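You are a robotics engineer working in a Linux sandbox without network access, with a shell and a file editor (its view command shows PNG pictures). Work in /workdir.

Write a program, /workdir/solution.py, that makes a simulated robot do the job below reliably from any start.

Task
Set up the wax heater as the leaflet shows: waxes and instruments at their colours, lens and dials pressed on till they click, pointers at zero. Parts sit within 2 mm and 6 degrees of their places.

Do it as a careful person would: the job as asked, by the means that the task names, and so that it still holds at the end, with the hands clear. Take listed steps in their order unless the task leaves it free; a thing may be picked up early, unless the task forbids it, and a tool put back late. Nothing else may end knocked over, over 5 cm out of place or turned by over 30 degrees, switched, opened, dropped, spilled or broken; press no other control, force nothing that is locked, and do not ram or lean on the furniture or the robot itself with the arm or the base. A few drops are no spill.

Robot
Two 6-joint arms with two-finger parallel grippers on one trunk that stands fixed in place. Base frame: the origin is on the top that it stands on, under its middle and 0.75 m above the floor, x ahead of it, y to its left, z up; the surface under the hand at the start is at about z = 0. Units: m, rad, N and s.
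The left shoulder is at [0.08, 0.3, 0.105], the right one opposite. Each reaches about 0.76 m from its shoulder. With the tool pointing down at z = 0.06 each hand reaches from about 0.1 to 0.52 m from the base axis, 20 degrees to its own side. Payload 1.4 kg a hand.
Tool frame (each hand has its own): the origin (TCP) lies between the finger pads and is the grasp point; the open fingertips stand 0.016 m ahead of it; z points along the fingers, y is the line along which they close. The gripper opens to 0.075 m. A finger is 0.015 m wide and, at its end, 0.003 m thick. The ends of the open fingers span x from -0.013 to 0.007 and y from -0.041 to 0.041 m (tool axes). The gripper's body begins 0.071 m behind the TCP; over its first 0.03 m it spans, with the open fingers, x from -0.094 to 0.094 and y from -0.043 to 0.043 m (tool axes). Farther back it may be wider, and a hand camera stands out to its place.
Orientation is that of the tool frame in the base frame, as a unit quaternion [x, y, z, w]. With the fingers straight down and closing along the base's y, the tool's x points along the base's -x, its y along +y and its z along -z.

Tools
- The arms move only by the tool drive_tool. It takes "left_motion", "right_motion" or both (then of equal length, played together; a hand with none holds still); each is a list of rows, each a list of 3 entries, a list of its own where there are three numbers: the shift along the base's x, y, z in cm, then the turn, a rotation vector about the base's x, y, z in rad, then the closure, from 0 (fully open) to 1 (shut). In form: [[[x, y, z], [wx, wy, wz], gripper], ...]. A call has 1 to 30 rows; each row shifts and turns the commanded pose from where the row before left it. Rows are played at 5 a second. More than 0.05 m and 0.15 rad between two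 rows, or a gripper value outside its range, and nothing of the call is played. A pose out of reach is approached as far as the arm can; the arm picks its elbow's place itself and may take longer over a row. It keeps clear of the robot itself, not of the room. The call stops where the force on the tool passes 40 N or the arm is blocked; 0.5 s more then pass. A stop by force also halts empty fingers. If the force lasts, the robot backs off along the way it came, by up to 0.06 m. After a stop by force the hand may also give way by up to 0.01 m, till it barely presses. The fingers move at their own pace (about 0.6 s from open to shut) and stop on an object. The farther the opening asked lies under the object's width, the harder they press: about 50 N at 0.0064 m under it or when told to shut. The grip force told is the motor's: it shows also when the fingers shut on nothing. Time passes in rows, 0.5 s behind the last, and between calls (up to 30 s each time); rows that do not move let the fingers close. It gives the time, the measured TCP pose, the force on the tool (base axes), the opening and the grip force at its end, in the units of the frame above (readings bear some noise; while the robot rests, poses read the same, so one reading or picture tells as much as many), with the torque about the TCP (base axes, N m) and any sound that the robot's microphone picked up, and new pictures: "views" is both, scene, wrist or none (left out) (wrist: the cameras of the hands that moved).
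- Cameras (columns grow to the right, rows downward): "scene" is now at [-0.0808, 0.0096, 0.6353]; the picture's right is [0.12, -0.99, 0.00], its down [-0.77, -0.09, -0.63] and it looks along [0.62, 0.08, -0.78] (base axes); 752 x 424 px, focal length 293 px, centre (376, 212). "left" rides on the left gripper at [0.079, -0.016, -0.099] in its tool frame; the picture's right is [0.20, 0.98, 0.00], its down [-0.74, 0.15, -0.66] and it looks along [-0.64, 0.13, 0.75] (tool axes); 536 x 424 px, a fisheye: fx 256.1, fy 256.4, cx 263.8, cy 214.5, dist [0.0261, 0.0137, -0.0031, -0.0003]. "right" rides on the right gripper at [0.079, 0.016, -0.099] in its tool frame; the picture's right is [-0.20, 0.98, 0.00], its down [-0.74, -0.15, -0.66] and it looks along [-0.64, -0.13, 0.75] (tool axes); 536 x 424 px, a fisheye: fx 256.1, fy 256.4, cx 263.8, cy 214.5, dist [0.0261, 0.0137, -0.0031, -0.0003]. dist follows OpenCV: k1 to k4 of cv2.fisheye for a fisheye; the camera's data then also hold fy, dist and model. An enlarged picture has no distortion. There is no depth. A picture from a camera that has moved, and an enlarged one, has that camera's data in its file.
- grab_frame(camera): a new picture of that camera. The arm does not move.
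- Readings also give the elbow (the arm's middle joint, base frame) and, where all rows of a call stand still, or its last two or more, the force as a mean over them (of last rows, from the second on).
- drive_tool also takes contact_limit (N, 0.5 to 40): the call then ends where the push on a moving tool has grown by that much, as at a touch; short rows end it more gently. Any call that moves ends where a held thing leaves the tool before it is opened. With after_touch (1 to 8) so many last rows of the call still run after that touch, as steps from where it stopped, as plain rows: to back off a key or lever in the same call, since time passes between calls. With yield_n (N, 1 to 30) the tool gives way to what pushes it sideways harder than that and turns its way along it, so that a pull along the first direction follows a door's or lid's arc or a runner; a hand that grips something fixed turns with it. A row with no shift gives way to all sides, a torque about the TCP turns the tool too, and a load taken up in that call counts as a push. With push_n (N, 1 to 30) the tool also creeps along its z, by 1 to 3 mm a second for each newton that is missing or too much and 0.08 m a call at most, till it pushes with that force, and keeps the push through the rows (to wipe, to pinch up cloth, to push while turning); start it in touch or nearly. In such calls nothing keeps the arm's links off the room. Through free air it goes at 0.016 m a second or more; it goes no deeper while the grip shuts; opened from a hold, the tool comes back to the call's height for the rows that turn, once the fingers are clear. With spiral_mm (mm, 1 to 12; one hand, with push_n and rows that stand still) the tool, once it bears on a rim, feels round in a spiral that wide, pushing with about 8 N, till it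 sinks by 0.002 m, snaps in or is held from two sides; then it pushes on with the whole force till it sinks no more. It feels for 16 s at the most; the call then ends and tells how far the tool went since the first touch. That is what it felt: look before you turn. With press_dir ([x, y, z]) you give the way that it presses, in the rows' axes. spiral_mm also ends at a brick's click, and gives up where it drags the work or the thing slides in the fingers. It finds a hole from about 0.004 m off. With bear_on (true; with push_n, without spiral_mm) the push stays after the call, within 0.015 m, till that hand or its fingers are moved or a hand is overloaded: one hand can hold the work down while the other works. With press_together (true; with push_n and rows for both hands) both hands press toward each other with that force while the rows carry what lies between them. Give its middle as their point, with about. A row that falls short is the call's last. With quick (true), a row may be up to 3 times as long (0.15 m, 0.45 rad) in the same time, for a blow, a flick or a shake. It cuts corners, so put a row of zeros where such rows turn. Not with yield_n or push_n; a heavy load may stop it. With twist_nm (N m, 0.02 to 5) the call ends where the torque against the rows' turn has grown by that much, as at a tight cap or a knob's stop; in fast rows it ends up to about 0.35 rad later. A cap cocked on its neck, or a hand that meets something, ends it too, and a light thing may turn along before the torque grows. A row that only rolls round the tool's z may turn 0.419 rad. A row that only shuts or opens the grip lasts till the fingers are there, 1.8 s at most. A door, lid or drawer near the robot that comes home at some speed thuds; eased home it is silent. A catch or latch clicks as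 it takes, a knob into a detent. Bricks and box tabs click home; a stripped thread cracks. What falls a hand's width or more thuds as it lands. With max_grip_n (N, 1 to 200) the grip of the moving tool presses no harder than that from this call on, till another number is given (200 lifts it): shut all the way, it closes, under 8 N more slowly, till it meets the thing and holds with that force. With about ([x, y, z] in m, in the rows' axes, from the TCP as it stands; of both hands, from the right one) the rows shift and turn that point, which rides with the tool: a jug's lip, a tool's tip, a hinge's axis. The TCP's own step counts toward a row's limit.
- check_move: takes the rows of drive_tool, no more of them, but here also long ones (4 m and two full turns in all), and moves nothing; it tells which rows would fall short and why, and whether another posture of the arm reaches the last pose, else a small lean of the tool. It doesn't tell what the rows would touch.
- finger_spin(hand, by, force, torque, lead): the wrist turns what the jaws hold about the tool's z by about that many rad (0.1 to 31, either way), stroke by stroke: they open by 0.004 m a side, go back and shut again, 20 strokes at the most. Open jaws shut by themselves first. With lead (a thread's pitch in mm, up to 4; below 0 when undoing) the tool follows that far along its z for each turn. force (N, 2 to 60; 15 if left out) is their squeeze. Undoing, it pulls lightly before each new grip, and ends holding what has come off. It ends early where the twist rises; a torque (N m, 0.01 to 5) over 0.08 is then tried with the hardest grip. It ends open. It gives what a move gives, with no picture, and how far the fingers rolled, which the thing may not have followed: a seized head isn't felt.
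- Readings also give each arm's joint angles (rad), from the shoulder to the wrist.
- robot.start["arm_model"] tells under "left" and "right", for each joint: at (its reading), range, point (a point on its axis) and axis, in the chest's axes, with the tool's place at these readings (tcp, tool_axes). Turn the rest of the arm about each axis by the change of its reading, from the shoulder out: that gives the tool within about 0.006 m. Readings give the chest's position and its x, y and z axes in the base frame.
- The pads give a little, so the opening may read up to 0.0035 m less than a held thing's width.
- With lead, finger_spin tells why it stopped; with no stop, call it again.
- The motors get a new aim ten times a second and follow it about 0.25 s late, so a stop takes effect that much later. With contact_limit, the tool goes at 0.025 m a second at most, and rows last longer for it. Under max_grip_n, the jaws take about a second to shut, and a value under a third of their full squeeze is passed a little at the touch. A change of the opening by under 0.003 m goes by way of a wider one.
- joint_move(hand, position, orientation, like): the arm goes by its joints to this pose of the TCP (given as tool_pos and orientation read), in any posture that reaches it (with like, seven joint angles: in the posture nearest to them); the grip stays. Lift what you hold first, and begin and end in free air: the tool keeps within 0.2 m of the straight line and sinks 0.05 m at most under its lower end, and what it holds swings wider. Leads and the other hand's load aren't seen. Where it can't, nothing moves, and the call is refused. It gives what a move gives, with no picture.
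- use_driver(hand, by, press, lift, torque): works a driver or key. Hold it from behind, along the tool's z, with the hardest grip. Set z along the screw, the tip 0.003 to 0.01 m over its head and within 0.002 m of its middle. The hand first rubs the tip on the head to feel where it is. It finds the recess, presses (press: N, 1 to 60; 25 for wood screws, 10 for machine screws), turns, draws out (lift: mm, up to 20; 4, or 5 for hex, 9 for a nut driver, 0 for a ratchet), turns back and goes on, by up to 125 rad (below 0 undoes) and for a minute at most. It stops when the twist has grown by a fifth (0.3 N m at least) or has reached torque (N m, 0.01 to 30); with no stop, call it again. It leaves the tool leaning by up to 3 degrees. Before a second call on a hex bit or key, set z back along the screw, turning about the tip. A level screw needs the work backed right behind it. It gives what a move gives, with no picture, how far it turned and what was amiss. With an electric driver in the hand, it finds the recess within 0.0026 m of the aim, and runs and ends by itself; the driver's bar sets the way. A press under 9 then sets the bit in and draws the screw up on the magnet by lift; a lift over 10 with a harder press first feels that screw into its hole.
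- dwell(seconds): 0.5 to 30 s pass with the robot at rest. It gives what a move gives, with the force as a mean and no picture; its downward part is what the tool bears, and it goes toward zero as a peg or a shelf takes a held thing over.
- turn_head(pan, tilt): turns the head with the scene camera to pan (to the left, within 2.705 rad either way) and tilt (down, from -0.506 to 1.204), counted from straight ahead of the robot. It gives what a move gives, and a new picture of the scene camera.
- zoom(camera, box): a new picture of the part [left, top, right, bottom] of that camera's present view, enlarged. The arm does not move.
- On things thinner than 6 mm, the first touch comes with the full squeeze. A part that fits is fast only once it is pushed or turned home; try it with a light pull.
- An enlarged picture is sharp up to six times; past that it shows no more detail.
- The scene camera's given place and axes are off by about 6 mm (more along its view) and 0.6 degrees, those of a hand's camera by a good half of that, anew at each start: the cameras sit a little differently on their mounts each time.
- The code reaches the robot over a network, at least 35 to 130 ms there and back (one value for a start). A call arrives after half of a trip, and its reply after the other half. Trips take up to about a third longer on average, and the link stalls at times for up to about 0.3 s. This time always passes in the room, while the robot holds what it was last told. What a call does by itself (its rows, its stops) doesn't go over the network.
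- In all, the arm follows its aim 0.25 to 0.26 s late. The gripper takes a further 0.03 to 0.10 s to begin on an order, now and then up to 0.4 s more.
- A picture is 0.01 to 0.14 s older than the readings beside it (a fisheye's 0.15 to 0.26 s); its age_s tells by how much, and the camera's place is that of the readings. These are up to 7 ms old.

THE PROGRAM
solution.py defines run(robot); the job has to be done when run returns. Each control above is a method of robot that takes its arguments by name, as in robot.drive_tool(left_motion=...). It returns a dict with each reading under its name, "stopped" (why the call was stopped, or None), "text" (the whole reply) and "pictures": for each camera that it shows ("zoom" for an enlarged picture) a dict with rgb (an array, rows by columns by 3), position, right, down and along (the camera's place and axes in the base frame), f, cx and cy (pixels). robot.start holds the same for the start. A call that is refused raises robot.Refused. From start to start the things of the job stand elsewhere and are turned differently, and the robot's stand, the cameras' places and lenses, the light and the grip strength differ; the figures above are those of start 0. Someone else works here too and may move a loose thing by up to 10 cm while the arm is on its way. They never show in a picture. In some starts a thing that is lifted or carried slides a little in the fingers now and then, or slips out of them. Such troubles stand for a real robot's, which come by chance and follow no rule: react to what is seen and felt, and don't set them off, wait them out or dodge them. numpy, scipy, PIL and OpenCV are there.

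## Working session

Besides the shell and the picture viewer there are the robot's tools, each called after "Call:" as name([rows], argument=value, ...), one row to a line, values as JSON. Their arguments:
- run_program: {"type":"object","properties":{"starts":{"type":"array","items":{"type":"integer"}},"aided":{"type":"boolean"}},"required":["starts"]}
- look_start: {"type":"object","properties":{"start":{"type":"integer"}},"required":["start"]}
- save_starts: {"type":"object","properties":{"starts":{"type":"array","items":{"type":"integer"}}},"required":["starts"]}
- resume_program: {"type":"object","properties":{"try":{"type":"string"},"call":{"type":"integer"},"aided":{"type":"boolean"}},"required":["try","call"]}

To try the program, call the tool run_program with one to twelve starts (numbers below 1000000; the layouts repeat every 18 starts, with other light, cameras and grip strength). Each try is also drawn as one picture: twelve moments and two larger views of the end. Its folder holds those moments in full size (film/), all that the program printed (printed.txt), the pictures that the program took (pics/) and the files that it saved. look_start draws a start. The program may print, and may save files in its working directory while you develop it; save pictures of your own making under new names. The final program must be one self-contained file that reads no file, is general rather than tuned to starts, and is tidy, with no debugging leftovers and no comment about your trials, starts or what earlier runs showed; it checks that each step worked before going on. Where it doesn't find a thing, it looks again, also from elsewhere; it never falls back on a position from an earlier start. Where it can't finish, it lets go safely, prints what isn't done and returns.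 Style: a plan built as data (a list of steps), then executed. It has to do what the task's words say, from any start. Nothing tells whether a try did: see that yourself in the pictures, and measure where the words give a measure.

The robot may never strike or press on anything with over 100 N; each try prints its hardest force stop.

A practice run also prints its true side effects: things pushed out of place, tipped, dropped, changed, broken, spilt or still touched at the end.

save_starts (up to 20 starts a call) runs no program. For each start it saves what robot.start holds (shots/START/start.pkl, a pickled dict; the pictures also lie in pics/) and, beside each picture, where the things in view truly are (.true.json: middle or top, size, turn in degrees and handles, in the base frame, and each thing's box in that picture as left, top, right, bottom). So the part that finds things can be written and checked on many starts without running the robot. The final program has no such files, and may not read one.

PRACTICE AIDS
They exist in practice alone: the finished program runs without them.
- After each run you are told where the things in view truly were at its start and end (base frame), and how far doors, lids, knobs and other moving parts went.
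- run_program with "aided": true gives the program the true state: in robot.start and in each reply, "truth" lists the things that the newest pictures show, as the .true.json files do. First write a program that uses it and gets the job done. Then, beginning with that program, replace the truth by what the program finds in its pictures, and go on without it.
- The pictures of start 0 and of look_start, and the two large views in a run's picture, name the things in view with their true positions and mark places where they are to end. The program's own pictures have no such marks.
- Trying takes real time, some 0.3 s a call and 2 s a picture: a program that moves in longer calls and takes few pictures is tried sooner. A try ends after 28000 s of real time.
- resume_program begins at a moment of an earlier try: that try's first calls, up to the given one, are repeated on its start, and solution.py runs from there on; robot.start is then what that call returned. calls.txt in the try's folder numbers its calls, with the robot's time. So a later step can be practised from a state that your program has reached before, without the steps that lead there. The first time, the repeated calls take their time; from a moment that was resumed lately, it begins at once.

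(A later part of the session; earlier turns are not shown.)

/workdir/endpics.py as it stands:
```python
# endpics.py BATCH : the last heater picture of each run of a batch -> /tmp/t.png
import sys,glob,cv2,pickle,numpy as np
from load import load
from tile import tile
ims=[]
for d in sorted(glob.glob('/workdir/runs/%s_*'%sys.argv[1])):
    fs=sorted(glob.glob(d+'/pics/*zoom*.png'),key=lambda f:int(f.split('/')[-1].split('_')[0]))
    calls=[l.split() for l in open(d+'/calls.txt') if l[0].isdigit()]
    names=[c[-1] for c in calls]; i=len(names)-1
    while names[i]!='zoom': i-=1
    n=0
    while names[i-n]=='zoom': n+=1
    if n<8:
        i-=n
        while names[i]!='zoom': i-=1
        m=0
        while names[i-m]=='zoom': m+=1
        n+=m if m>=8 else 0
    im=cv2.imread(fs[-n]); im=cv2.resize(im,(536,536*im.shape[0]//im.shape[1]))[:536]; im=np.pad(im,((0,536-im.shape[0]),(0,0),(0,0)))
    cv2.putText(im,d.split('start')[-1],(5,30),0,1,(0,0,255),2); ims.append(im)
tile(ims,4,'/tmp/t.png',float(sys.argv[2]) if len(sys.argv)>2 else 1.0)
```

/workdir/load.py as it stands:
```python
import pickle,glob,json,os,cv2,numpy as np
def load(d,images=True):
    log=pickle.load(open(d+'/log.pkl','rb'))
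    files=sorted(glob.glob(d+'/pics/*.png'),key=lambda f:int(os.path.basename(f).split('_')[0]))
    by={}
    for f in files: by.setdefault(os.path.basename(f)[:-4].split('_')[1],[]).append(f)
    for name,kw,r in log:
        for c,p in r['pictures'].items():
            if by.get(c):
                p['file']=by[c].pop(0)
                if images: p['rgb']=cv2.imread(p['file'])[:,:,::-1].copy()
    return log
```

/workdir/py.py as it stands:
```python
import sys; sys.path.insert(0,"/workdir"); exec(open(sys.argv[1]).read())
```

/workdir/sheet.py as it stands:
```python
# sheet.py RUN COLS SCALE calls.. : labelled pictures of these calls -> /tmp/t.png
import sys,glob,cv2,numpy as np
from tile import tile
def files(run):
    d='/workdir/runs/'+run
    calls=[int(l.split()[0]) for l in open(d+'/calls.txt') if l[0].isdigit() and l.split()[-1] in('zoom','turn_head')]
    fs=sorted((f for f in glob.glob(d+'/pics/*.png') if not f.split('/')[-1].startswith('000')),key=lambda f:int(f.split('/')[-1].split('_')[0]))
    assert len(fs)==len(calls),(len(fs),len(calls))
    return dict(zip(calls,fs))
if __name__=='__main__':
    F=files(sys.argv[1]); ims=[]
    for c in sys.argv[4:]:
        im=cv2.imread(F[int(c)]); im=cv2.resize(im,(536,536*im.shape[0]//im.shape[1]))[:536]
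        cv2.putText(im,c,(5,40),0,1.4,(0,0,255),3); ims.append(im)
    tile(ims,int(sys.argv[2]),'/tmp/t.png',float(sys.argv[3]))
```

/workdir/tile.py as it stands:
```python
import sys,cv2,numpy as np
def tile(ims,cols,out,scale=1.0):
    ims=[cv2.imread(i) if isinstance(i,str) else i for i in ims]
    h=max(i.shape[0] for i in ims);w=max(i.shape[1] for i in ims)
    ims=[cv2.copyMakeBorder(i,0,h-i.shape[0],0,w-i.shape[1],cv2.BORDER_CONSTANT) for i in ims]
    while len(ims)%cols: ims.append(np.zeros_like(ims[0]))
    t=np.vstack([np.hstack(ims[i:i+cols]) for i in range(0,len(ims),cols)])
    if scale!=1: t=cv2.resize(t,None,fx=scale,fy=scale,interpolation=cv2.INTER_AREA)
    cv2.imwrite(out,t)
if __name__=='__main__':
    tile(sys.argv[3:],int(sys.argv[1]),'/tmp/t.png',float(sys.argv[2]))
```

```bash
cd /workdir; cat /tmp/w167.txt | tail -22; python3 - <<'EOF'
import sheet,json
F=sheet.files('038_start167')
print([(c,int(json.load(open(f[:-3]+'json'))['f'])) for c,f in F.items() if 335<c<470])
F=sheet.files('038_start177')
print([(c,int(json.load(open(f[:-3]+'json'))['f'])) for c,f in F.items() if 315<c<490])
EOF
python3 sheet.py 038_start167 4 0.7 314 340 367 385 387 395 $(python3 -c "
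import sheet
F=sheet.files('038_start167'); print(*[c for c in F if 395<c][:6])")
```

```text
232 h0.66  | red (0.4,0.8)=0.9 sc1.00 seen1.00 slant6
234 h0.72  | red (0.4,0.8)=0.9 sc1.00 seen1.00 slant9
243 h0.71  | red (0.4,0.8)=0.9 sc1.00 seen1.00 slant7 | pink (-0.5,-1.5)=1.6 sc0.99 seen1.00 slant9
245 h0.72  | red (0.5,0.8)=0.9 sc1.00 seen1.00 slant7 | pink (-0.5,-1.5)=1.6 sc0.99 seen1.00 slant9
249 h0.90  | red (0.3,0.6)=0.7 sc1.00 seen0.57 slant44 | pink (-0.4,-1.5)=1.5 sc0.99 seen0.53 slant44
257 h0.66  | red (0.3,0.5)=0.6 sc1.00 seen0.59 slant41 | pink (-0.1,0.0)=0.1 sc0.99 seen0.60 slant41
289 h0.45  | red (0.0,0.5)=0.5 sc0.99 seen0.52 slant45 | pink (-0.7,1.0)=1.2 sc0.93 seen0.67 slant37
291 h0.58  | red (0.2,0.5)=0.6 sc0.98 seen0.50 slant49 | pink (-0.4,0.4)=0.6 sc0.98 seen0.59 slant42
300 h0.47 
302 h0.47 
305 h0.92  | red (0.4,0.8)=0.9 sc1.00 seen1.00 slant19 | pink (-0.0,0.1)=0.1 sc1.00 seen1.00 slant17 | blue (-0.9,1.3)=1.5 sc0.98 seen0.76 slant29
314 h0.90  | red (0.4,0.8)=0.9 sc1.00 seen1.00 slant20 | pink (-0.0,0.1)=0.1 sc1.00 seen1.00 slant16 | blue (-0.2,-0.6)=0.6 sc0.95 seen0.72 slant27
325 h0.87  | pink (0.0,0.2)=0.2 sc0.99 seen0.54 slant42 | blue (-0.3,-0.6)=0.7 sc0.96 seen0.61 slant35
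327 h0.87  | pink (0.0,0.1)=0.1 sc0.97 seen0.52 slant46 | blue (-0.2,-0.8)=0.8 sc0.99 seen0.56 slant39
338 h0.89  | pink (0.0,0.1)=0.1 sc0.99 seen0.57 slant41 | blue (-0.3,-0.6)=0.7 sc0.97 seen0.61 slant34 | green (-0.2,0.2)=0.3 sc0.97 seen0.73 slant31
340 h0.90  | pink (-0.0,0.1)=0.1 sc0.98 seen0.57 slant41 | blue (-0.3,-0.6)=0.7 sc0.97 seen0.61 slant34 | green (-0.2,0.1)=0.2 sc0.99 seen0.70 slant31
358 h0.48 
360 h0.49 
367 h0.49  | pink (0.1,0.2)=0.2 sc0.99 seen0.67 slant33 | blue (0.5,-0.2)=0.5 sc0.72 seen0.59 slant44
385 h0.47  | pink (-4.3,-0.2)=4.3 sc0.72 seen1.00 slant17 | blue (-3.8,-0.7)=3.8 sc1.00 seen0.73 slant15 | green (-1.7,0.6)=1.8 sc0.98 seen0.68 slant26
387 heater score 0.41
395 h0.52  | blue (-0.5,-0.4)=0.6 sc0.99 seen1.00 slant14 | green (3.0,1.1)=3.2 sc0.90 seen1.00 slant23
[(338, 322), (339, 1352), (340, 321), (346, 844), (357, 1196), (358, 335), (360, 274), (367, 371), (368, 1255), (373, 846), (384, 1188), (385, 328), (387, 277), (395, 376), (396, 1254), (400, 863), (406, 1254), (407, 402), (409, 334), (418, 467), (419, 1417), (422, 845), (428, 1244), (436, 770), (442, 1181), (443, 297), (445, 256), (453, 328), (454, 1150), (460, 1039)]
[(320, 312), (321, 1252), (322, 311), (325, 769), (332, 776), (334, 1138), (336, 298), (337, 899), (338, 899), (339, 899), (340, 899), (341, 899), (342, 899), (348, 766), (358, 1351), (359, 296), (361, 262), (372, 316), (373, 1255), (374, 315), (377, 851), (384, 1205), (385, 344), (387, 286), (394, 384), (395, 1280), (400, 732), (410, 1199), (411, 289), (413, 252), (420, 314), (421, 1096), (424, 721), (430, 1194), (431, 289), (433, 246), (440, 315), (441, 1098), (444, 723), (451, 1198), (452, 293), (454, 247), (460, 315), (461, 1092), (464, 1222), (470, 1999), (471, 351), (473, 289), (482, 393), (483, 1999)]
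```

View /tmp/t.png

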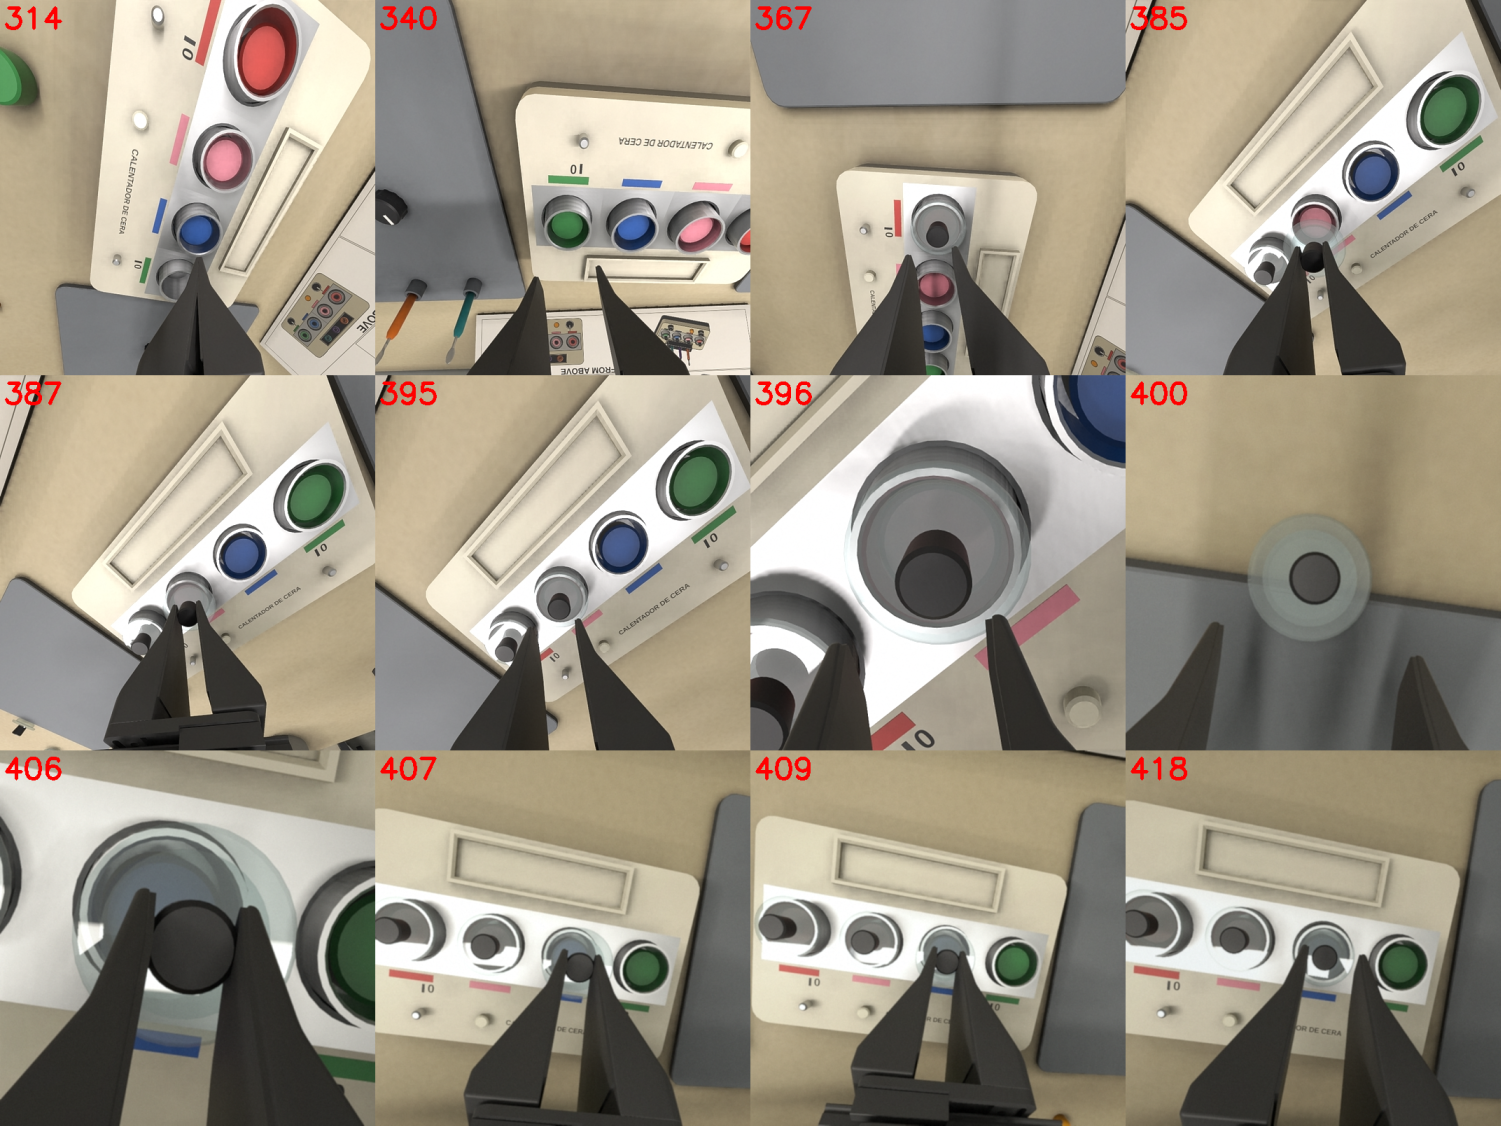

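```bash
cd /workdir; cat > /tmp/q.py <<'EOF'
import glob,pickle,os
from load import load
n=0
for d in sorted(glob.glob('/workdir/runs/0*'),reverse=True):
    if not os.path.exists(d+'/log.pkl'): continue
    try: log=load(d,False)
    except Exception as e: continue
    hits=[]
    for i,(a,k,r) in enumerate(log):
        if a!='zoom' or not r.get('truth') or k.get('camera')=='scene': continue
        T=r['truth']
        lids=[t for t in T if 'lid' in t['name'] and t['centre'][2]>0.055]
        for w in T:
            if 'plug' in w['name'] and 0.035<w['centre'][2]<0.046:
                cov=[l for l in lids if abs(l['centre'][0]-w['centre'][0])<0.004 and abs(l['centre'][1]-w['centre'][1])<0.004 and l['centre'][2]<0.07]
                pot=[l for l in T if 'steel' in l['name'] and abs(l['centre'][0]-w['centre'][0])<0.004 and abs(l['centre'][1]-w['centre'][1])<0.004]
                if cov and pot and (pot[0].get('box') or cov[0].get('box')): hits.append((i,w,pot[0],cov[0],list(r['pictures'].values())[0].get('file')))
    if hits:
        print(d,len(hits),'with wax box',sum('box' in h[1] for h in hits))
        for h in hits[:3]+hits[-2:]: print(h[0],h[4],*[(t['name'],t['centre'],t['yaw'],t.get('box')) for t in h[1:4]])
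        n+=1
        if n>1: break
EOF
timeout 100 python3 py.py /tmp/q.py
```

```text
(no output)
```

```bash
cd /workdir; cat > /tmp/q.py <<'EOF'
import glob,pickle,os
from load import load
for d in sorted(glob.glob('/workdir/runs/0*'),reverse=True):
    if not os.path.exists(d+'/log.pkl'): continue
    try: log=load(d,False)
    except Exception as e: continue
    tr=[(i,a,k,r) for i,(a,k,r) in enumerate(log) if r.get('truth')]
    if len(tr)<20: continue
    nb=[(i,a,k.get('camera'),[t['name'] for t in r['truth'] if 'box' in t]) for i,a,k,r in tr if any('box' in t for t in r['truth'])]
    lz=max([t['centre'][2] for i,a,k,r in tr[-1:] for t in r['truth'] if 'lid' in t['name']],default=0)
    print(os.path.basename(d),len(tr),'with boxes',len(nb),'lid z',lz,nb[-1][:3] if nb else '')
EOF
timeout 100 python3 py.py /tmp/q.py | head -40; ls shots/15 shots/15/pics; python3 - <<'EOF'
import json,glob
for f in sorted(glob.glob('/workdir/shots/15/pics/*.true.json')):
    d=json.load(open(f)); print(f,[(t['name'],t.get('box')) for t in d['things']][:16])
EOF
```

```text
037_start159 521 with boxes 0 lid z 0.02 
037_start152 221 with boxes 0 lid z 0.02 
037_start145 285 with boxes 0 lid z 0.02 
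014_start6 364 with boxes 0 lid z 0.068 
014_start5 469 with boxes 0 lid z 0.068 
014_start4 179 with boxes 0 lid z 0.02 
014_start3 679 with boxes 0 lid z 0.068 
014_start1 538 with boxes 0 lid z 0.068 
014_start0 629 with boxes 0 lid z 0.068 
013_start2 2290 with boxes 0 lid z 0.068 
008_start8 38 with boxes 0 lid z 0.02 
008_start7 38 with boxes 0 lid z 0.02 
008_start6 38 with boxes 0 lid z 0.012 
008_start5 38 with boxes 0 lid z 0.016 
008_start4 38 with boxes 0 lid z 0.02 
008_start3 38 with boxes 0 lid z 0.02 
008_start2 38 with boxes 0 lid z 0.02 
008_start1 38 with boxes 0 lid z 0.02 
008_start0 38 with boxes 0 lid z 0.02 
007_start3 138 with boxes 0 lid z 0.02 
006_start3 188 with boxes 0 lid z 0.02 
005_start3 64 with boxes 0 lid z 0.02 
005_start13 60 with boxes 0 lid z 0.02 
005_start11 64 with boxes 0 lid z 0.02 
005_start0 64 with boxes 0 lid z 0.02 
shots/15:
pics
start.pkl

shots/15/pics:
000_left.json
000_left.png
000_left.true.json
000_right.json
000_right.png
000_right.true.json
000_scene.json
000_scene.png
000_scene.true.json
/workdir/shots/15/pics/000_left.true.json [('wax heater', [-40, -34, 184, 185]), ('steel wax pot', [304, 201, 323, 245]), ('red wax plug', [471, 101, 512, 144]), ('clear pot lid', [518, 66, 560, 124]), ('steel wax pot', [426, -26, 529, 71]), ('pink wax plug', [224, 147, 256, 185]), ('clear pot lid', [399, 169, 435, 201]), ('steel wax pot', None), ('blue wax plug', [171, 131, 207, 168]), ('clear pot lid', None), ('steel wax pot', [446, -55, 464, -45]), ('green wax plug', [403, 53, 455, 104]), ('clear pot lid', None), ('instrument stand', None), ('orange waxing instrument', None), ('purple waxing instrument', None)]
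/workdir/shots/15/pics/000_right.true.json [('wax heater', [454, 13, 568, 196]), ('steel wax pot', None), ('red wax plug', None), ('clear pot lid', None), ('steel wax pot', None), ('pink wax plug', None), ('clear pot lid', None), ('steel wax pot', None), ('blue wax plug', None), ('clear pot lid', None), ('steel wax pot', None), ('green wax plug', None), ('clear pot lid', None), ('instrument stand', [144, -89, 231, -15]), ('orange waxing instrument', [364, 174, 397, 222]), ('purple waxing instrument', [290, 185, 309, 269])]
/workdir/shots/15/pics/000_scene.true.json [('wax heater', [342, 150, 425, 200]), ('steel wax pot', [285, 129, 297, 146]), ('red wax plug', None), ('clear pot lid', None), ('steel wax pot', [246, 187, 256, 204]), ('pink wax plug', [312, 147, 322, 159]), ('clear pot lid', [251, 149, 263, 159]), ('steel wax pot', [297, 240, 315, 260]), ('blue wax plug', [328, 151, 338, 163]), ('clear pot lid', [277, 227, 292, 241]), ('steel wax pot', None), ('green wax plug', [254, 176, 267, 188]), ('clear pot lid', [392, 222, 407, 236]), ('instrument stand', [507, 231, 544, 272]), ('orange waxing instrument', [480, 147, 494, 171]), ('purple waxing instrument', [506, 159, 514, 174])]
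```

```bash
cd /workdir; cmp solution.py final_v13.py
```

```text
(no output)
```

Call:
run_program(starts=[182,184,185,186,191,192,193,194,195,196])

```text
start 182: the program ran to its end; ended at 1223 s after 587 calls; force stops 0; side effects: none; picture: runs/039_start182/film.png
truly, at the start (base frame, m): wax heater middle [0.333, -0.142, 0.028], turned -96.0 degrees; steel wax pot middle [0.349, 0.133, 0.027], turned -100.0 degrees; red wax plug middle [0.165, 0.291, 0.013], turned -168.0 degrees; clear pot lid middle [0.158, -0.127, 0.012], turned -59.0 degrees; steel wax pot middle [0.152, 0.185, 0.019], turned 106.0 degrees; pink wax plug middle [0.2, 0.079, 0.013], turned 91.0 degrees; clear pot lid middle [0.323, 0.056, 0.02], turned -18.0 degrees; steel wax pot middle [0.282, 0.227, 0.027], turned -81.0 degrees; blue wax plug middle [0.462, -0.111, 0.013], turned -37.0 degrees; clear pot lid middle [0.395, 0.327, 0.012], turned 29.0 degrees; steel wax pot middle [0.416, 0.085, 0.027], turned -53.0 degrees; green wax plug middle [0.077, 0.028, 0.013], turned -56.0 degrees; clear pot lid middle [0.543, 0.231, 0.012], turned -11.0 degrees; instrument stand middle [0.186, -0.489, 0.015], turned -83.0 degrees; orange waxing instrument middle [0.455, -0.41, 0.062], turned -90.0 degrees; purple waxing instrument middle [0.455, -0.48, 0.062], turned -90.0 degrees
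truly, at the end (base frame, m): wax heater middle [0.333, -0.142, 0.028], turned -96.0 degrees; steel wax pot middle [0.339, -0.116, 0.043], turned -91.0 degrees; clear pot lid middle [0.339, -0.116, 0.068], turned 131.0 degrees; steel wax pot middle [0.333, -0.168, 0.043], turned 56.0 degrees; clear pot lid middle [0.344, -0.063, 0.068], turned -23.0 degrees; steel wax pot middle [0.328, -0.22, 0.043], turned -132.0 degrees; blue wax plug middle [0.332, -0.168, 0.041], turned -89.0 degrees; clear pot lid middle [0.333, -0.168, 0.068], turned 68.0 degrees; steel wax pot middle [0.343, -0.064, 0.043], turned -105.0 degrees; clear pot lid middle [0.328, -0.22, 0.068], turned -136.0 degrees; instrument stand middle [0.186, -0.489, 0.015], turned -83.0 degrees; orange waxing instrument middle [0.455, -0.41, 0.062], turned -90.0 degrees; purple waxing instrument middle [0.455, -0.48, 0.062], turned -90.0 degrees; teal waxing instrument middle [0.455, -0.34, 0.062], turned -90.0 degrees; heater dial middle [0.288, -0.067, 0.054], turned -96.0 degrees; amber lamp lens middle [0.283, -0.109, 0.053], turned 82.0 degrees
Setback: stopped in row 7 (right hand): the held thing left the tool; the commanded pose is now the measured one
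Setback: the pot is not in the hand
Setback: no dial where it was seen
Setback: no way to reach the dial
Setback: no way to reach the dial
Setback: no way to reach the dial
Setback: no way to reach the dial
Setback: no way to reach the dial
Setback: no way to reach the dial
Setback: no way to reach the dial
Stopped: gave up on the right dial at zero
Not done: right dial at zero, stand in its frame, orange instrument in its ring, purple instrument in its ring, teal instrument in its ring

start 184: the program ran to its end; ended at 870 s after 551 calls; force stops 0; side effects: none; picture: runs/039_start184/film.png
truly, at the start (base frame, m): wax heater middle [0.315, 0.015, 0.028], turned -90.0 degrees; steel wax pot middle [0.423, 0.416, 0.027], turned -90.0 degrees; red wax plug middle [0.511, 0.356, 0.013], turned -12.0 degrees; steel wax pot middle [0.455, 0.291, 0.023], turned 82.0 degrees; pink wax plug middle [0.334, 0.342, 0.021], turned -53.0 degrees; clear pot lid middle [0.211, 0.196, 0.02], turned -29.0 degrees; steel wax pot middle [0.112, 0.436, 0.019], turned -12.0 degrees; blue wax plug middle [0.425, -0.015, 0.013], turned 120.0 degrees; clear pot lid middle [0.493, 0.468, 0.012], turned 115.0 degrees; steel wax pot middle [0.237, 0.263, 0.027], turned -9.0 degrees; green wax plug middle [0.197, 0.04, 0.013], turned 46.0 degrees; clear pot lid middle [0.282, 0.185, 0.02], turned 94.0 degrees; instrument stand middle [0.525, -0.273, 0.015], turned -95.0 degrees; orange waxing instrument middle [0.405, -0.26, 0.062], turned -90.0 degrees; purple waxing instrument middle [0.405, -0.33, 0.062], turned -90.0 degrees; teal waxing instrument middle [0.405, -0.19, 0.062], turned -90.0 degrees
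truly, at the end (base frame, m): wax heater middle [0.315, 0.015, 0.028], turned -90.0 degrees; steel wax pot middle [0.316, 0.041, 0.043], turned -149.0 degrees; red wax plug middle [0.318, 0.094, 0.041], turned -54.0 degrees; clear pot lid middle [0.317, -0.012, 0.068], turned -138.0 degrees; steel wax pot middle [0.318, -0.063, 0.043], turned 51.0 degrees; pink wax plug middle [0.317, 0.041, 0.041], turned -68.0 degrees; clear pot lid middle [0.316, 0.04, 0.068], turned -74.0 degrees; steel wax pot middle [0.317, -0.011, 0.043], turned -72.0 degrees; blue wax plug middle [0.317, -0.01, 0.041], turned 134.0 degrees; clear pot lid middle [0.318, -0.063, 0.068], turned -94.0 degrees; steel wax pot middle [0.317, 0.093, 0.043], turned 66.0 degrees; green wax plug middle [0.317, -0.062, 0.041], turned 1.0 degrees; clear pot lid middle [0.317, 0.093, 0.068], turned 49.0 degrees; instrument stand middle [0.366, 0.015, 0.061], turned -90.0 degrees; orange waxing instrument middle [0.367, 0.051, 0.106], turned -45.0 degrees; purple waxing instrument middle [0.366, 0.015, 0.106], turned 0.0 degrees
The wax heater is set up.

start 185: the program ran to its end; ended at 1184 s after 707 calls; force stops 0; side effects: none; picture: runs/039_start185/film.png
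truly, at the start (base frame, m): wax heater middle [0.35, -0.142, 0.028], turned -94.0 degrees; steel wax pot middle [0.472, -0.186, 0.019], turned -70.0 degrees; red wax plug middle [0.31, 0.245, 0.021], turned 135.0 degrees; clear pot lid middle [0.298, 0.35, 0.012], turned 74.0 degrees; steel wax pot middle [0.317, 0.012, 0.027], turned 113.0 degrees; pink wax plug middle [0.518, 0.175, 0.013], turned 90.0 degrees; clear pot lid middle [0.16, -0.111, 0.012], turned 147.0 degrees; steel wax pot middle [0.103, 0.114, 0.019], turned 35.0 degrees; blue wax plug middle [0.521, 0.221, 0.013], turned 85.0 degrees; clear pot lid middle [0.186, 0.167, 0.012], turned -71.0 degrees; steel wax pot middle [0.408, 0.19, 0.027], turned 40.0 degrees; green wax plug middle [0.218, -0.115, 0.013], turned -2.0 degrees; clear pot lid middle [0.38, 0.279, 0.016], turned 78.0 degrees; instrument stand middle [0.478, -0.574, 0.011], turned 172.0 degrees; orange waxing instrument middle [0.455, -0.41, 0.062], turned -90.0 degrees; purple waxing instrument middle [0.455, -0.48, 0.062], turned -90.0 degrees
truly, at the end (base frame, m): wax heater middle [0.35, -0.142, 0.028], turned -94.0 degrees; steel wax pot middle [0.353, -0.116, 0.043], turned 90.0 degrees; red wax plug middle [0.358, -0.065, 0.041], turned -125.0 degrees; clear pot lid middle [0.35, -0.168, 0.068], turned -96.0 degrees; steel wax pot middle [0.358, -0.065, 0.043], turned 109.0 degrees; pink wax plug middle [0.354, -0.117, 0.041], turned -88.0 degrees; clear pot lid middle [0.358, -0.065, 0.068], turned -95.0 degrees; steel wax pot middle [0.35, -0.168, 0.043], turned -30.0 degrees; blue wax plug middle [0.351, -0.168, 0.041], turned -144.0 degrees; clear pot lid middle [0.353, -0.116, 0.068], turned 120.0 degrees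; steel wax pot middle [0.348, -0.22, 0.043], turned 126.0 degrees; green wax plug middle [0.347, -0.22, 0.041], turned -51.0 degrees; clear pot lid middle [0.349, -0.221, 0.068], turned -12.0 degrees; instrument stand middle [0.402, -0.146, 0.061], turned -94.0 degrees; orange waxing instrument middle [0.404, -0.109, 0.106], turned -49.0 degrees; purple waxing instrument middle [0.402, -0.145, 0.106], turned 10.0 degrees
Setback: the hand is held up
The wax heater is set up.

start 186: the program ran to its end; ended at 1000 s after 611 calls; force stops 0; side effects: none; picture: runs/039_start186/film.png
truly, at the start (base frame, m): wax heater middle [0.402, -0.223, 0.028], turned -94.0 degrees; steel wax pot middle [0.32, 0.019, 0.027], turned -162.0 degrees; red wax plug middle [0.404, -0.069, 0.021], turned 0.0 degrees; clear pot lid middle [0.116, 0.15, 0.012], turned -3.0 degrees; steel wax pot middle [0.274, 0.223, 0.019], turned -178.0 degrees; pink wax plug middle [0.272, -0.078, 0.021], turned 90.0 degrees; clear pot lid middle [0.111, -0.114, 0.012], turned 26.0 degrees; steel wax pot middle [0.196, -0.171, 0.019], turned 59.0 degrees; blue wax plug middle [0.481, -0.036, 0.021], turned 32.0 degrees; clear pot lid middle [0.566, 0.149, 0.012], turned 72.0 degrees; steel wax pot middle [0.508, 0.017, 0.023], turned 9.0 degrees; green wax plug middle [0.09, 0.043, 0.013], turned -78.0 degrees; clear pot lid middle [0.218, -0.331, 0.012], turned 68.0 degrees; instrument stand middle [0.523, -0.571, 0.015], turned 106.0 degrees; orange waxing instrument middle [0.434, -0.535, 0.062], turned -83.0 degrees; purple waxing instrument middle [0.443, -0.605, 0.062], turned -83.0 degrees
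truly, at the end (base frame, m): wax heater middle [0.402, -0.223, 0.028], turned -94.0 degrees; steel wax pot middle [0.41, -0.145, 0.043], turned 164.0 degrees; red wax plug middle [0.409, -0.145, 0.041], turned -19.0 degrees; clear pot lid middle [0.407, -0.198, 0.068], turned -66.0 degrees; steel wax pot middle [0.403, -0.249, 0.043], turned -33.0 degrees; pink wax plug middle [0.406, -0.197, 0.041], turned -78.0 degrees; clear pot lid middle [0.41, -0.145, 0.068], turned 8.0 degrees; steel wax pot middle [0.407, -0.197, 0.043], turned 144.0 degrees; blue wax plug middle [0.403, -0.25, 0.041], turned -4.0 degrees; clear pot lid middle [0.4, -0.302, 0.068], turned -156.0 degrees; steel wax pot middle [0.399, -0.301, 0.043], turned 176.0 degrees; green wax plug middle [0.398, -0.302, 0.041], turned 38.0 degrees; clear pot lid middle [0.403, -0.249, 0.068], turned -129.0 degrees; instrument stand middle [0.454, -0.227, 0.061], turned -94.0 degrees; orange waxing instrument middle [0.457, -0.191, 0.106], turned -42.0 degrees; purple waxing instrument middle [0.454, -0.226, 0.106], turned -20.0 degrees
The wax heater is set up.

start 191: the program ran to its end; ended at 1022 s after 646 calls; force stops 0; side effects: none; picture: runs/039_start191/film.png
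truly, at the start (base frame, m): wax heater middle [0.365, -0.035, 0.028], turned -90.0 degrees; steel wax pot middle [0.16, 0.281, 0.019], turned -59.0 degrees; red wax plug middle [0.367, 0.178, 0.021], turned 101.0 degrees; clear pot lid middle [0.273, 0.428, 0.012], turned 52.0 degrees; steel wax pot middle [0.216, 0.207, 0.023], turned 79.0 degrees; pink wax plug middle [0.202, 0.288, 0.013], turned 85.0 degrees; clear pot lid middle [0.301, 0.289, 0.02], turned 162.0 degrees; steel wax pot middle [0.411, 0.247, 0.027], turned -84.0 degrees; blue wax plug middle [0.63, 0.198, 0.013], turned -21.0 degrees; clear pot lid middle [0.372, 0.361, 0.02], turned 126.0 degrees; steel wax pot middle [0.444, 0.347, 0.027], turned -41.0 degrees; green wax plug middle [0.492, 0.066, 0.013], turned -118.0 degrees; clear pot lid middle [0.229, 0.103, 0.015], turned 124.0 degrees; instrument stand middle [0.182, -0.08, 0.015], turned 48.0 degrees; orange waxing instrument middle [0.455, -0.31, 0.062], turned -90.0 degrees; teal waxing instrument middle [0.455, -0.24, 0.062], turned -90.0 degrees
truly, at the end (base frame, m): wax heater middle [0.365, -0.035, 0.028], turned -90.0 degrees; steel wax pot middle [0.366, -0.061, 0.043], turned 107.0 degrees; red wax plug middle [0.367, 0.044, 0.041], turned 70.0 degrees; clear pot lid middle [0.367, -0.114, 0.068], turned -97.0 degrees; steel wax pot middle [0.367, -0.008, 0.043], turned 130.0 degrees; pink wax plug middle [0.366, -0.009, 0.041], turned 49.0 degrees; clear pot lid middle [0.367, -0.009, 0.068], turned 87.0 degrees; steel wax pot middle [0.367, 0.044, 0.043], turned 37.0 degrees; blue wax plug middle [0.365, -0.062, 0.041], turned -125.0 degrees; clear pot lid middle [0.365, -0.061, 0.068], turned -160.0 degrees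; steel wax pot middle [0.367, -0.113, 0.043], turned 27.0 degrees; green wax plug middle [0.367, -0.113, 0.041], turned -105.0 degrees; clear pot lid middle [0.367, 0.043, 0.068], turned -176.0 degrees; instrument stand middle [0.418, -0.036, 0.061], turned -90.0 degrees; orange waxing instrument middle [0.418, 0.0, 0.106], turned -45.0 degrees; purple waxing instrument middle [0.418, -0.036, 0.106], turned 0.0 degrees
Setback: no pot where it was seen
The wax heater is set up.

start 192: the program ran to its end; ended at 1003 s after 636 calls; force stops 0; side effects: none; picture: runs/039_start192/film.png
truly, at the start (base frame, m): wax heater middle [0.345, -0.129, 0.028], turned -86.0 degrees; steel wax pot middle [0.162, 0.207, 0.019], turned -19.0 degrees; red wax plug middle [0.354, 0.24, 0.021], turned -21.0 degrees; clear pot lid middle [0.349, 0.359, 0.012], turned 86.0 degrees; steel wax pot middle [0.275, 0.113, 0.027], turned 36.0 degrees; pink wax plug middle [0.578, 0.139, 0.013], turned 100.0 degrees; clear pot lid middle [0.19, -0.006, 0.012], turned 2.0 degrees; steel wax pot middle [0.152, 0.273, 0.019], turned -155.0 degrees; blue wax plug middle [0.232, -0.207, 0.013], turned -17.0 degrees; clear pot lid middle [0.279, 0.179, 0.02], turned -172.0 degrees; steel wax pot middle [0.475, -0.047, 0.019], turned 159.0 degrees; green wax plug middle [0.548, 0.203, 0.013], turned -19.0 degrees; clear pot lid middle [0.453, 0.344, 0.012], turned 155.0 degrees; instrument stand middle [0.347, -0.345, 0.023], turned -103.0 degrees; orange waxing instrument middle [0.453, -0.396, 0.062], turned -86.0 degrees; purple waxing instrument middle [0.458, -0.466, 0.062], turned -86.0 degrees
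truly, at the end (base frame, m): wax heater middle [0.345, -0.129, 0.028], turned -86.0 degrees; steel wax pot middle [0.35, -0.155, 0.043], turned -57.0 degrees; red wax plug middle [0.342, -0.051, 0.041], turned -51.0 degrees; clear pot lid middle [0.35, -0.155, 0.068], turned -32.0 degrees; steel wax pot middle [0.345, -0.103, 0.043], turned 24.0 degrees; pink wax plug middle [0.346, -0.104, 0.041], turned 56.0 degrees; clear pot lid middle [0.342, -0.052, 0.068], turned 6.0 degrees; steel wax pot middle [0.353, -0.206, 0.043], turned -90.0 degrees; blue wax plug middle [0.35, -0.155, 0.041], turned -73.0 degrees; clear pot lid middle [0.345, -0.104, 0.068], turned 147.0 degrees; steel wax pot middle [0.341, -0.051, 0.043], turned 162.0 degrees; green wax plug middle [0.353, -0.207, 0.041], turned -118.0 degrees; clear pot lid middle [0.353, -0.207, 0.068], turned 29.0 degrees; instrument stand middle [0.397, -0.126, 0.061], turned -85.0 degrees; orange waxing instrument middle [0.394, -0.09, 0.106], turned -36.0 degrees; purple waxing instrument middle [0.397, -0.125, 0.106], turned -51.0 degrees
The wax heater is set up.

start 193: the program ran to its end; ended at 958 s after 565 calls; force stops 0; side effects: none; picture: runs/039_start193/film.png
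truly, at the start (base frame, m): wax heater middle [0.388, -0.031, 0.028], turned -98.0 degrees; steel wax pot middle [0.499, 0.334, 0.024], turned 41.0 degrees; red wax plug middle [0.396, 0.287, 0.021], turned 3.0 degrees; clear pot lid middle [0.464, 0.453, 0.012], turned 111.0 degrees; steel wax pot middle [0.248, 0.179, 0.027], turned -73.0 degrees; pink wax plug middle [0.203, 0.267, 0.014], turned 90.0 degrees; clear pot lid middle [0.637, 0.219, 0.012], turned 80.0 degrees; steel wax pot middle [0.34, 0.325, 0.027], turned 30.0 degrees; blue wax plug middle [0.258, 0.05, 0.013], turned -41.0 degrees; clear pot lid middle [0.44, 0.209, 0.02], turned -77.0 degrees; steel wax pot middle [0.299, 0.255, 0.027], turned 154.0 degrees; green wax plug middle [0.249, 0.323, 0.021], turned 121.0 degrees; clear pot lid middle [0.256, 0.102, 0.016], turned -170.0 degrees; instrument stand middle [0.22, -0.107, 0.015], turned -30.0 degrees; orange waxing instrument middle [0.447, -0.345, 0.062], turned -92.0 degrees; purple waxing instrument middle [0.445, -0.415, 0.062], turned -92.0 degrees
truly, at the end (base frame, m): wax heater middle [0.388, -0.031, 0.028], turned -98.0 degrees; steel wax pot middle [0.379, -0.108, 0.043], turned 104.0 degrees; red wax plug middle [0.401, 0.046, 0.041], turned 9.0 degrees; clear pot lid middle [0.387, -0.056, 0.068], turned -1.0 degrees; steel wax pot middle [0.401, 0.046, 0.043], turned -81.0 degrees; pink wax plug middle [0.394, -0.005, 0.041], turned 36.0 degrees; clear pot lid middle [0.379, -0.108, 0.068], turned -21.0 degrees; steel wax pot middle [0.386, -0.056, 0.043], turned -158.0 degrees; blue wax plug middle [0.387, -0.056, 0.041], turned -64.0 degrees; clear pot lid middle [0.394, -0.005, 0.068], turned -115.0 degrees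; steel wax pot middle [0.394, -0.005, 0.043], turned 116.0 degrees; green wax plug middle [0.378, -0.108, 0.041], turned 173.0 degrees; clear pot lid middle [0.401, 0.047, 0.068], turned -129.0 degrees; instrument stand middle [0.439, -0.039, 0.061], turned -98.0 degrees; orange waxing instrument middle [0.445, -0.003, 0.106], turned -70.0 degrees; purple waxing instrument middle [0.44, -0.038, 0.106], turned -25.0 degrees
The wax heater is set up.

start 194: the program ran to its end; ended at 1128 s after 627 calls; force stops 0; side effects: none; picture: runs/039_start194/film.png
truly, at the start (base frame, m): wax heater middle [0.385, -0.232, 0.028], turned -83.0 degrees; steel wax pot middle [0.272, 0.02, 0.027], turned 116.0 degrees; red wax plug middle [0.474, 0.067, 0.021], turned -150.0 degrees; clear pot lid middle [0.161, -0.066, 0.012], turned -166.0 degrees; steel wax pot middle [0.09, 0.127, 0.019], turned 174.0 degrees; pink wax plug middle [0.409, 0.227, 0.013], turned -74.0 degrees; clear pot lid middle [0.183, 0.003, 0.012], turned -147.0 degrees; steel wax pot middle [0.47, -0.051, 0.027], turned 78.0 degrees; blue wax plug middle [0.223, -0.244, 0.013], turned 95.0 degrees; clear pot lid middle [0.172, 0.181, 0.012], turned 166.0 degrees; steel wax pot middle [0.128, -0.142, 0.019], turned -80.0 degrees; green wax plug middle [0.308, 0.084, 0.021], turned -90.0 degrees; clear pot lid middle [0.551, 0.095, 0.012], turned -57.0 degrees; instrument stand middle [0.446, -0.649, 0.022], turned -39.0 degrees; orange waxing instrument middle [0.459, -0.516, 0.062], turned -90.0 degrees; purple waxing instrument middle [0.459, -0.586, 0.062], turned -90.0 degrees
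truly, at the end (base frame, m): wax heater middle [0.385, -0.232, 0.028], turned -83.0 degrees; steel wax pot middle [0.385, -0.206, 0.043], turned 77.0 degrees; red wax plug middle [0.377, -0.154, 0.041], turned -40.0 degrees; clear pot lid middle [0.378, -0.154, 0.068], turned -159.0 degrees; steel wax pot middle [0.396, -0.309, 0.043], turned 90.0 degrees; pink wax plug middle [0.384, -0.207, 0.041], turned 142.0 degrees; clear pot lid middle [0.385, -0.207, 0.068], turned -49.0 degrees; steel wax pot middle [0.378, -0.154, 0.043], turned 70.0 degrees; blue wax plug middle [0.39, -0.258, 0.041], turned 41.0 degrees; clear pot lid middle [0.391, -0.259, 0.068], turned 97.0 degrees; steel wax pot middle [0.391, -0.258, 0.043], turned 136.0 degrees; green wax plug middle [0.397, -0.31, 0.041], turned -143.0 degrees; clear pot lid middle [0.396, -0.309, 0.068], turned -170.0 degrees; instrument stand middle [0.437, -0.226, 0.061], turned -83.0 degrees; orange waxing instrument middle [0.432, -0.19, 0.106], turned -38.0 degrees; purple waxing instrument middle [0.437, -0.226, 0.106], turned -24.0 degrees
The wax heater is set up.

start 195: the program ran to its end; ended at 1110 s after 642 calls; force stops 0; side effects: none; picture: runs/039_start195/film.png
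truly, at the start (base frame, m): wax heater middle [0.399, 0.067, 0.028], turned -83.0 degrees; steel wax pot middle [0.506, 0.376, 0.023], turned -59.0 degrees; red wax plug middle [0.334, 0.5, 0.013], turned -2.0 degrees; clear pot lid middle [0.279, 0.553, 0.012], turned -70.0 degrees; steel wax pot middle [0.268, 0.421, 0.027], turned -37.0 degrees; pink wax plug middle [0.455, 0.277, 0.021], turned 42.0 degrees; clear pot lid middle [0.43, 0.46, 0.02], turned 25.0 degrees; steel wax pot middle [0.144, 0.222, 0.019], turned -79.0 degrees; blue wax plug middle [0.448, 0.226, 0.021], turned 47.0 degrees; clear pot lid middle [0.185, 0.295, 0.012], turned 90.0 degrees; green wax plug middle [0.326, 0.405, 0.021], turned 145.0 degrees; clear pot lid middle [0.242, 0.005, 0.012], turned -92.0 degrees; instrument stand middle [0.216, -0.3, 0.021], turned -36.0 degrees; orange waxing instrument middle [0.455, -0.21, 0.062], turned -90.0 degrees; purple waxing instrument middle [0.455, -0.28, 0.062], turned -90.0 degrees; teal waxing instrument middle [0.455, -0.14, 0.062], turned -90.0 degrees
truly, at the end (base frame, m): wax heater middle [0.399, 0.067, 0.028], turned -83.0 degrees; steel wax pot middle [0.411, -0.01, 0.043], turned 171.0 degrees; red wax plug middle [0.393, 0.145, 0.041], turned 85.0 degrees; clear pot lid middle [0.41, -0.01, 0.068], turned 177.0 degrees; steel wax pot middle [0.399, 0.093, 0.043], turned -89.0 degrees; pink wax plug middle [0.399, 0.093, 0.041], turned 144.0 degrees; clear pot lid middle [0.404, 0.042, 0.068], turned -28.0 degrees; steel wax pot middle [0.392, 0.145, 0.043], turned -101.0 degrees; blue wax plug middle [0.404, 0.043, 0.041], turned 54.0 degrees; clear pot lid middle [0.399, 0.093, 0.068], turned 23.0 degrees; steel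 wax pot middle [0.404, 0.041, 0.043], turned 44.0 degrees; green wax plug middle [0.409, -0.01, 0.041], turned 122.0 degrees; clear pot lid middle [0.393, 0.145, 0.068], turned -70.0 degrees; instrument stand middle [0.451, 0.074, 0.061], turned -83.0 degrees; orange waxing instrument middle [0.447, 0.109, 0.106], turned -52.0 degrees; purple waxing instrument middle [0.451, 0.074, 0.106], turned -68.0 degrees
Setback: no dial where it was seen
Setback: the hand is held up
Setback: the heater is not where it was
Setback: the heater is not where it was
The wax heater is set up.

start 196: the program ran to its end; ended at 866 s after 526 calls; force stops 0; side effects: none; picture: runs/039_start196/film.png
truly, at the start (base frame, m): wax heater middle [0.378, -0.03, 0.028], turned -88.0 degrees; steel wax pot middle [0.452, 0.446, 0.019], turned 27.0 degrees; red wax plug middle [0.095, 0.169, 0.013], turned -143.0 degrees; clear pot lid middle [0.161, 0.057, 0.012], turned -117.0 degrees; steel wax pot middle [0.483, 0.233, 0.027], turned 65.0 degrees; pink wax plug middle [0.383, 0.448, 0.013], turned 123.0 degrees; clear pot lid middle [0.287, 0.344, 0.02], turned 67.0 degrees; steel wax pot middle [0.345, 0.202, 0.027], turned -116.0 degrees; blue wax plug middle [0.407, 0.295, 0.021], turned -44.0 degrees; clear pot lid middle [0.311, 0.138, 0.02], turned 75.0 degrees; steel wax pot middle [0.5, 0.323, 0.024], turned 125.0 degrees; green wax plug middle [0.323, 0.409, 0.013], turned 71.0 degrees; clear pot lid middle [0.246, -0.048, 0.012], turned 31.0 degrees; instrument stand middle [0.324, -0.223, 0.023], turned -154.0 degrees; orange waxing instrument middle [0.444, -0.319, 0.062], turned -84.0 degrees; purple waxing instrument middle [0.452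, -0.388, 0.062], turned -84.0 degrees
truly, at the end (base frame, m): wax heater middle [0.378, -0.03, 0.028], turned -88.0 degrees; steel wax pot middle [0.382, -0.056, 0.043], turned -46.0 degrees; red wax plug middle [0.377, 0.047, 0.041], turned -6.0 degrees; clear pot lid middle [0.382, -0.057, 0.068], turned 65.0 degrees; steel wax pot middle [0.379, -0.005, 0.043], turned 22.0 degrees; pink wax plug middle [0.38, -0.004, 0.041], turned 36.0 degrees; clear pot lid middle [0.383, -0.11, 0.068], turned -36.0 degrees; steel wax pot middle [0.378, 0.048, 0.043], turned 7.0 degrees; blue wax plug middle [0.382, -0.056, 0.041], turned -24.0 degrees; clear pot lid middle [0.378, 0.049, 0.068], turned -72.0 degrees; steel wax pot middle [0.383, -0.109, 0.043], turned 144.0 degrees; green wax plug middle [0.385, -0.108, 0.041], turned -77.0 degrees; clear pot lid middle [0.38, -0.005, 0.068], turned 32.0 degrees; instrument stand middle [0.43, -0.029, 0.061], turned -88.0 degrees; orange waxing instrument middle [0.429, 0.007, 0.106], turned -22.0 degrees; purple waxing instrument middle [0.43, -0.029, 0.106], turned 39.0 degrees
The wax heater is set up.
```

```bash
cd /workdir; cmp solution.py final_v13.py && echo same
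python3 - <<'EOF'
import numpy as np
D={184:((315,15,-90),[(318,94),(317,41),(317,-10),(317,-62)]),
185:((350,-142,-94),[(358,-65),(354,-117),(351,-168),(347,-220)]),
186:((402,-223,-94),[(409,-145),(406,-197),(403,-250),(398,-302)]),
191:((365,-35,-90),[(367,44),(366,-9),(365,-62),(367,-113)]),
192:((345,-129,-86),[(342,-51),(346,-104),(350,-155),(353,-207)]),
193:((388,-31,-98),[(401,46),(394,-5),(387,-56),(378,-108)]),
194:((385,-232,-83),[(377,-154),(384,-207),(390,-258),(397,-310)]),
195:((399,67,-83),[(393,145),(399,93),(404,43),(409,-10)]),
196:((378,-30,-88),[(377,47),(380,-4),(382,-56),(385,-108)])}
import solution as S
for s,((x,y,a),W) in D.items():
    a=np.radians(a); R=np.array([[np.cos(a),-np.sin(a)],[np.sin(a),np.cos(a)]])
    print(s,[round(float(np.linalg.norm(np.array(w)-(x,y)-R@np.array([wx,S.WELL_Y])*1000)),1) for w,wx in zip(W,S.WELL_X)])
EOF
timeout 40 python3 endpics.py 039; cp /tmp/t.png /tmp/end039.png; cat endpics.py | tail -5
timeout 20 python3 - <<'EOF'
import sheet,subprocess
F=sheet.files('039_start182'); c=list(F); print(c[-70:])
EOF
```

```text
same
184 [1.4, 0.0, 1.0, 1.0]
185 [0.9, 0.8, 0.8, 0.4]
186 [0.5, 0.3, 1.2, 1.2]
191 [1.0, 1.0, 2.2, 0.0]
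192 [0.4, 1.4, 1.2, 0.7]
193 [0.2, 0.7, 1.2, 1.2]
194 [0.6, 1.1, 0.5, 1.0]
195 [1.6, 1.2, 1.6, 1.5]
196 [1.1, 0.9, 1.1, 2.3]
        while names[i-m]=='zoom': m+=1
        n+=m if m>=8 else 0
    im=cv2.imread(fs[-n]); im=cv2.resize(im,(536,536*im.shape[0]//im.shape[1]))[:536]; im=np.pad(im,((0,536-im.shape[0]),(0,0),(0,0)))
    cv2.putText(im,d.split('start')[-1],(5,30),0,1,(0,0,255),2); ims.append(im)
tile(ims,4,'/tmp/t.png',float(sys.argv[2]) if len(sys.argv)>2 else 1.0)
[472, 473, 474, 475, 476, 477, 480, 483, 485, 491, 492, 494, 502, 503, 506, 509, 510, 511, 512, 513, 514, 515, 518, 521, 522, 523, 524, 525, 526, 527, 530, 533, 534, 535, 536, 537, 538, 539, 542, 545, 546, 547, 548, 549, 550, 551, 554, 557, 558, 559, 560, 561, 562, 563, 566, 569, 570, 571, 572, 573, 574, 575, 578, 581, 582, 583, 584, 585, 586, 587]
```

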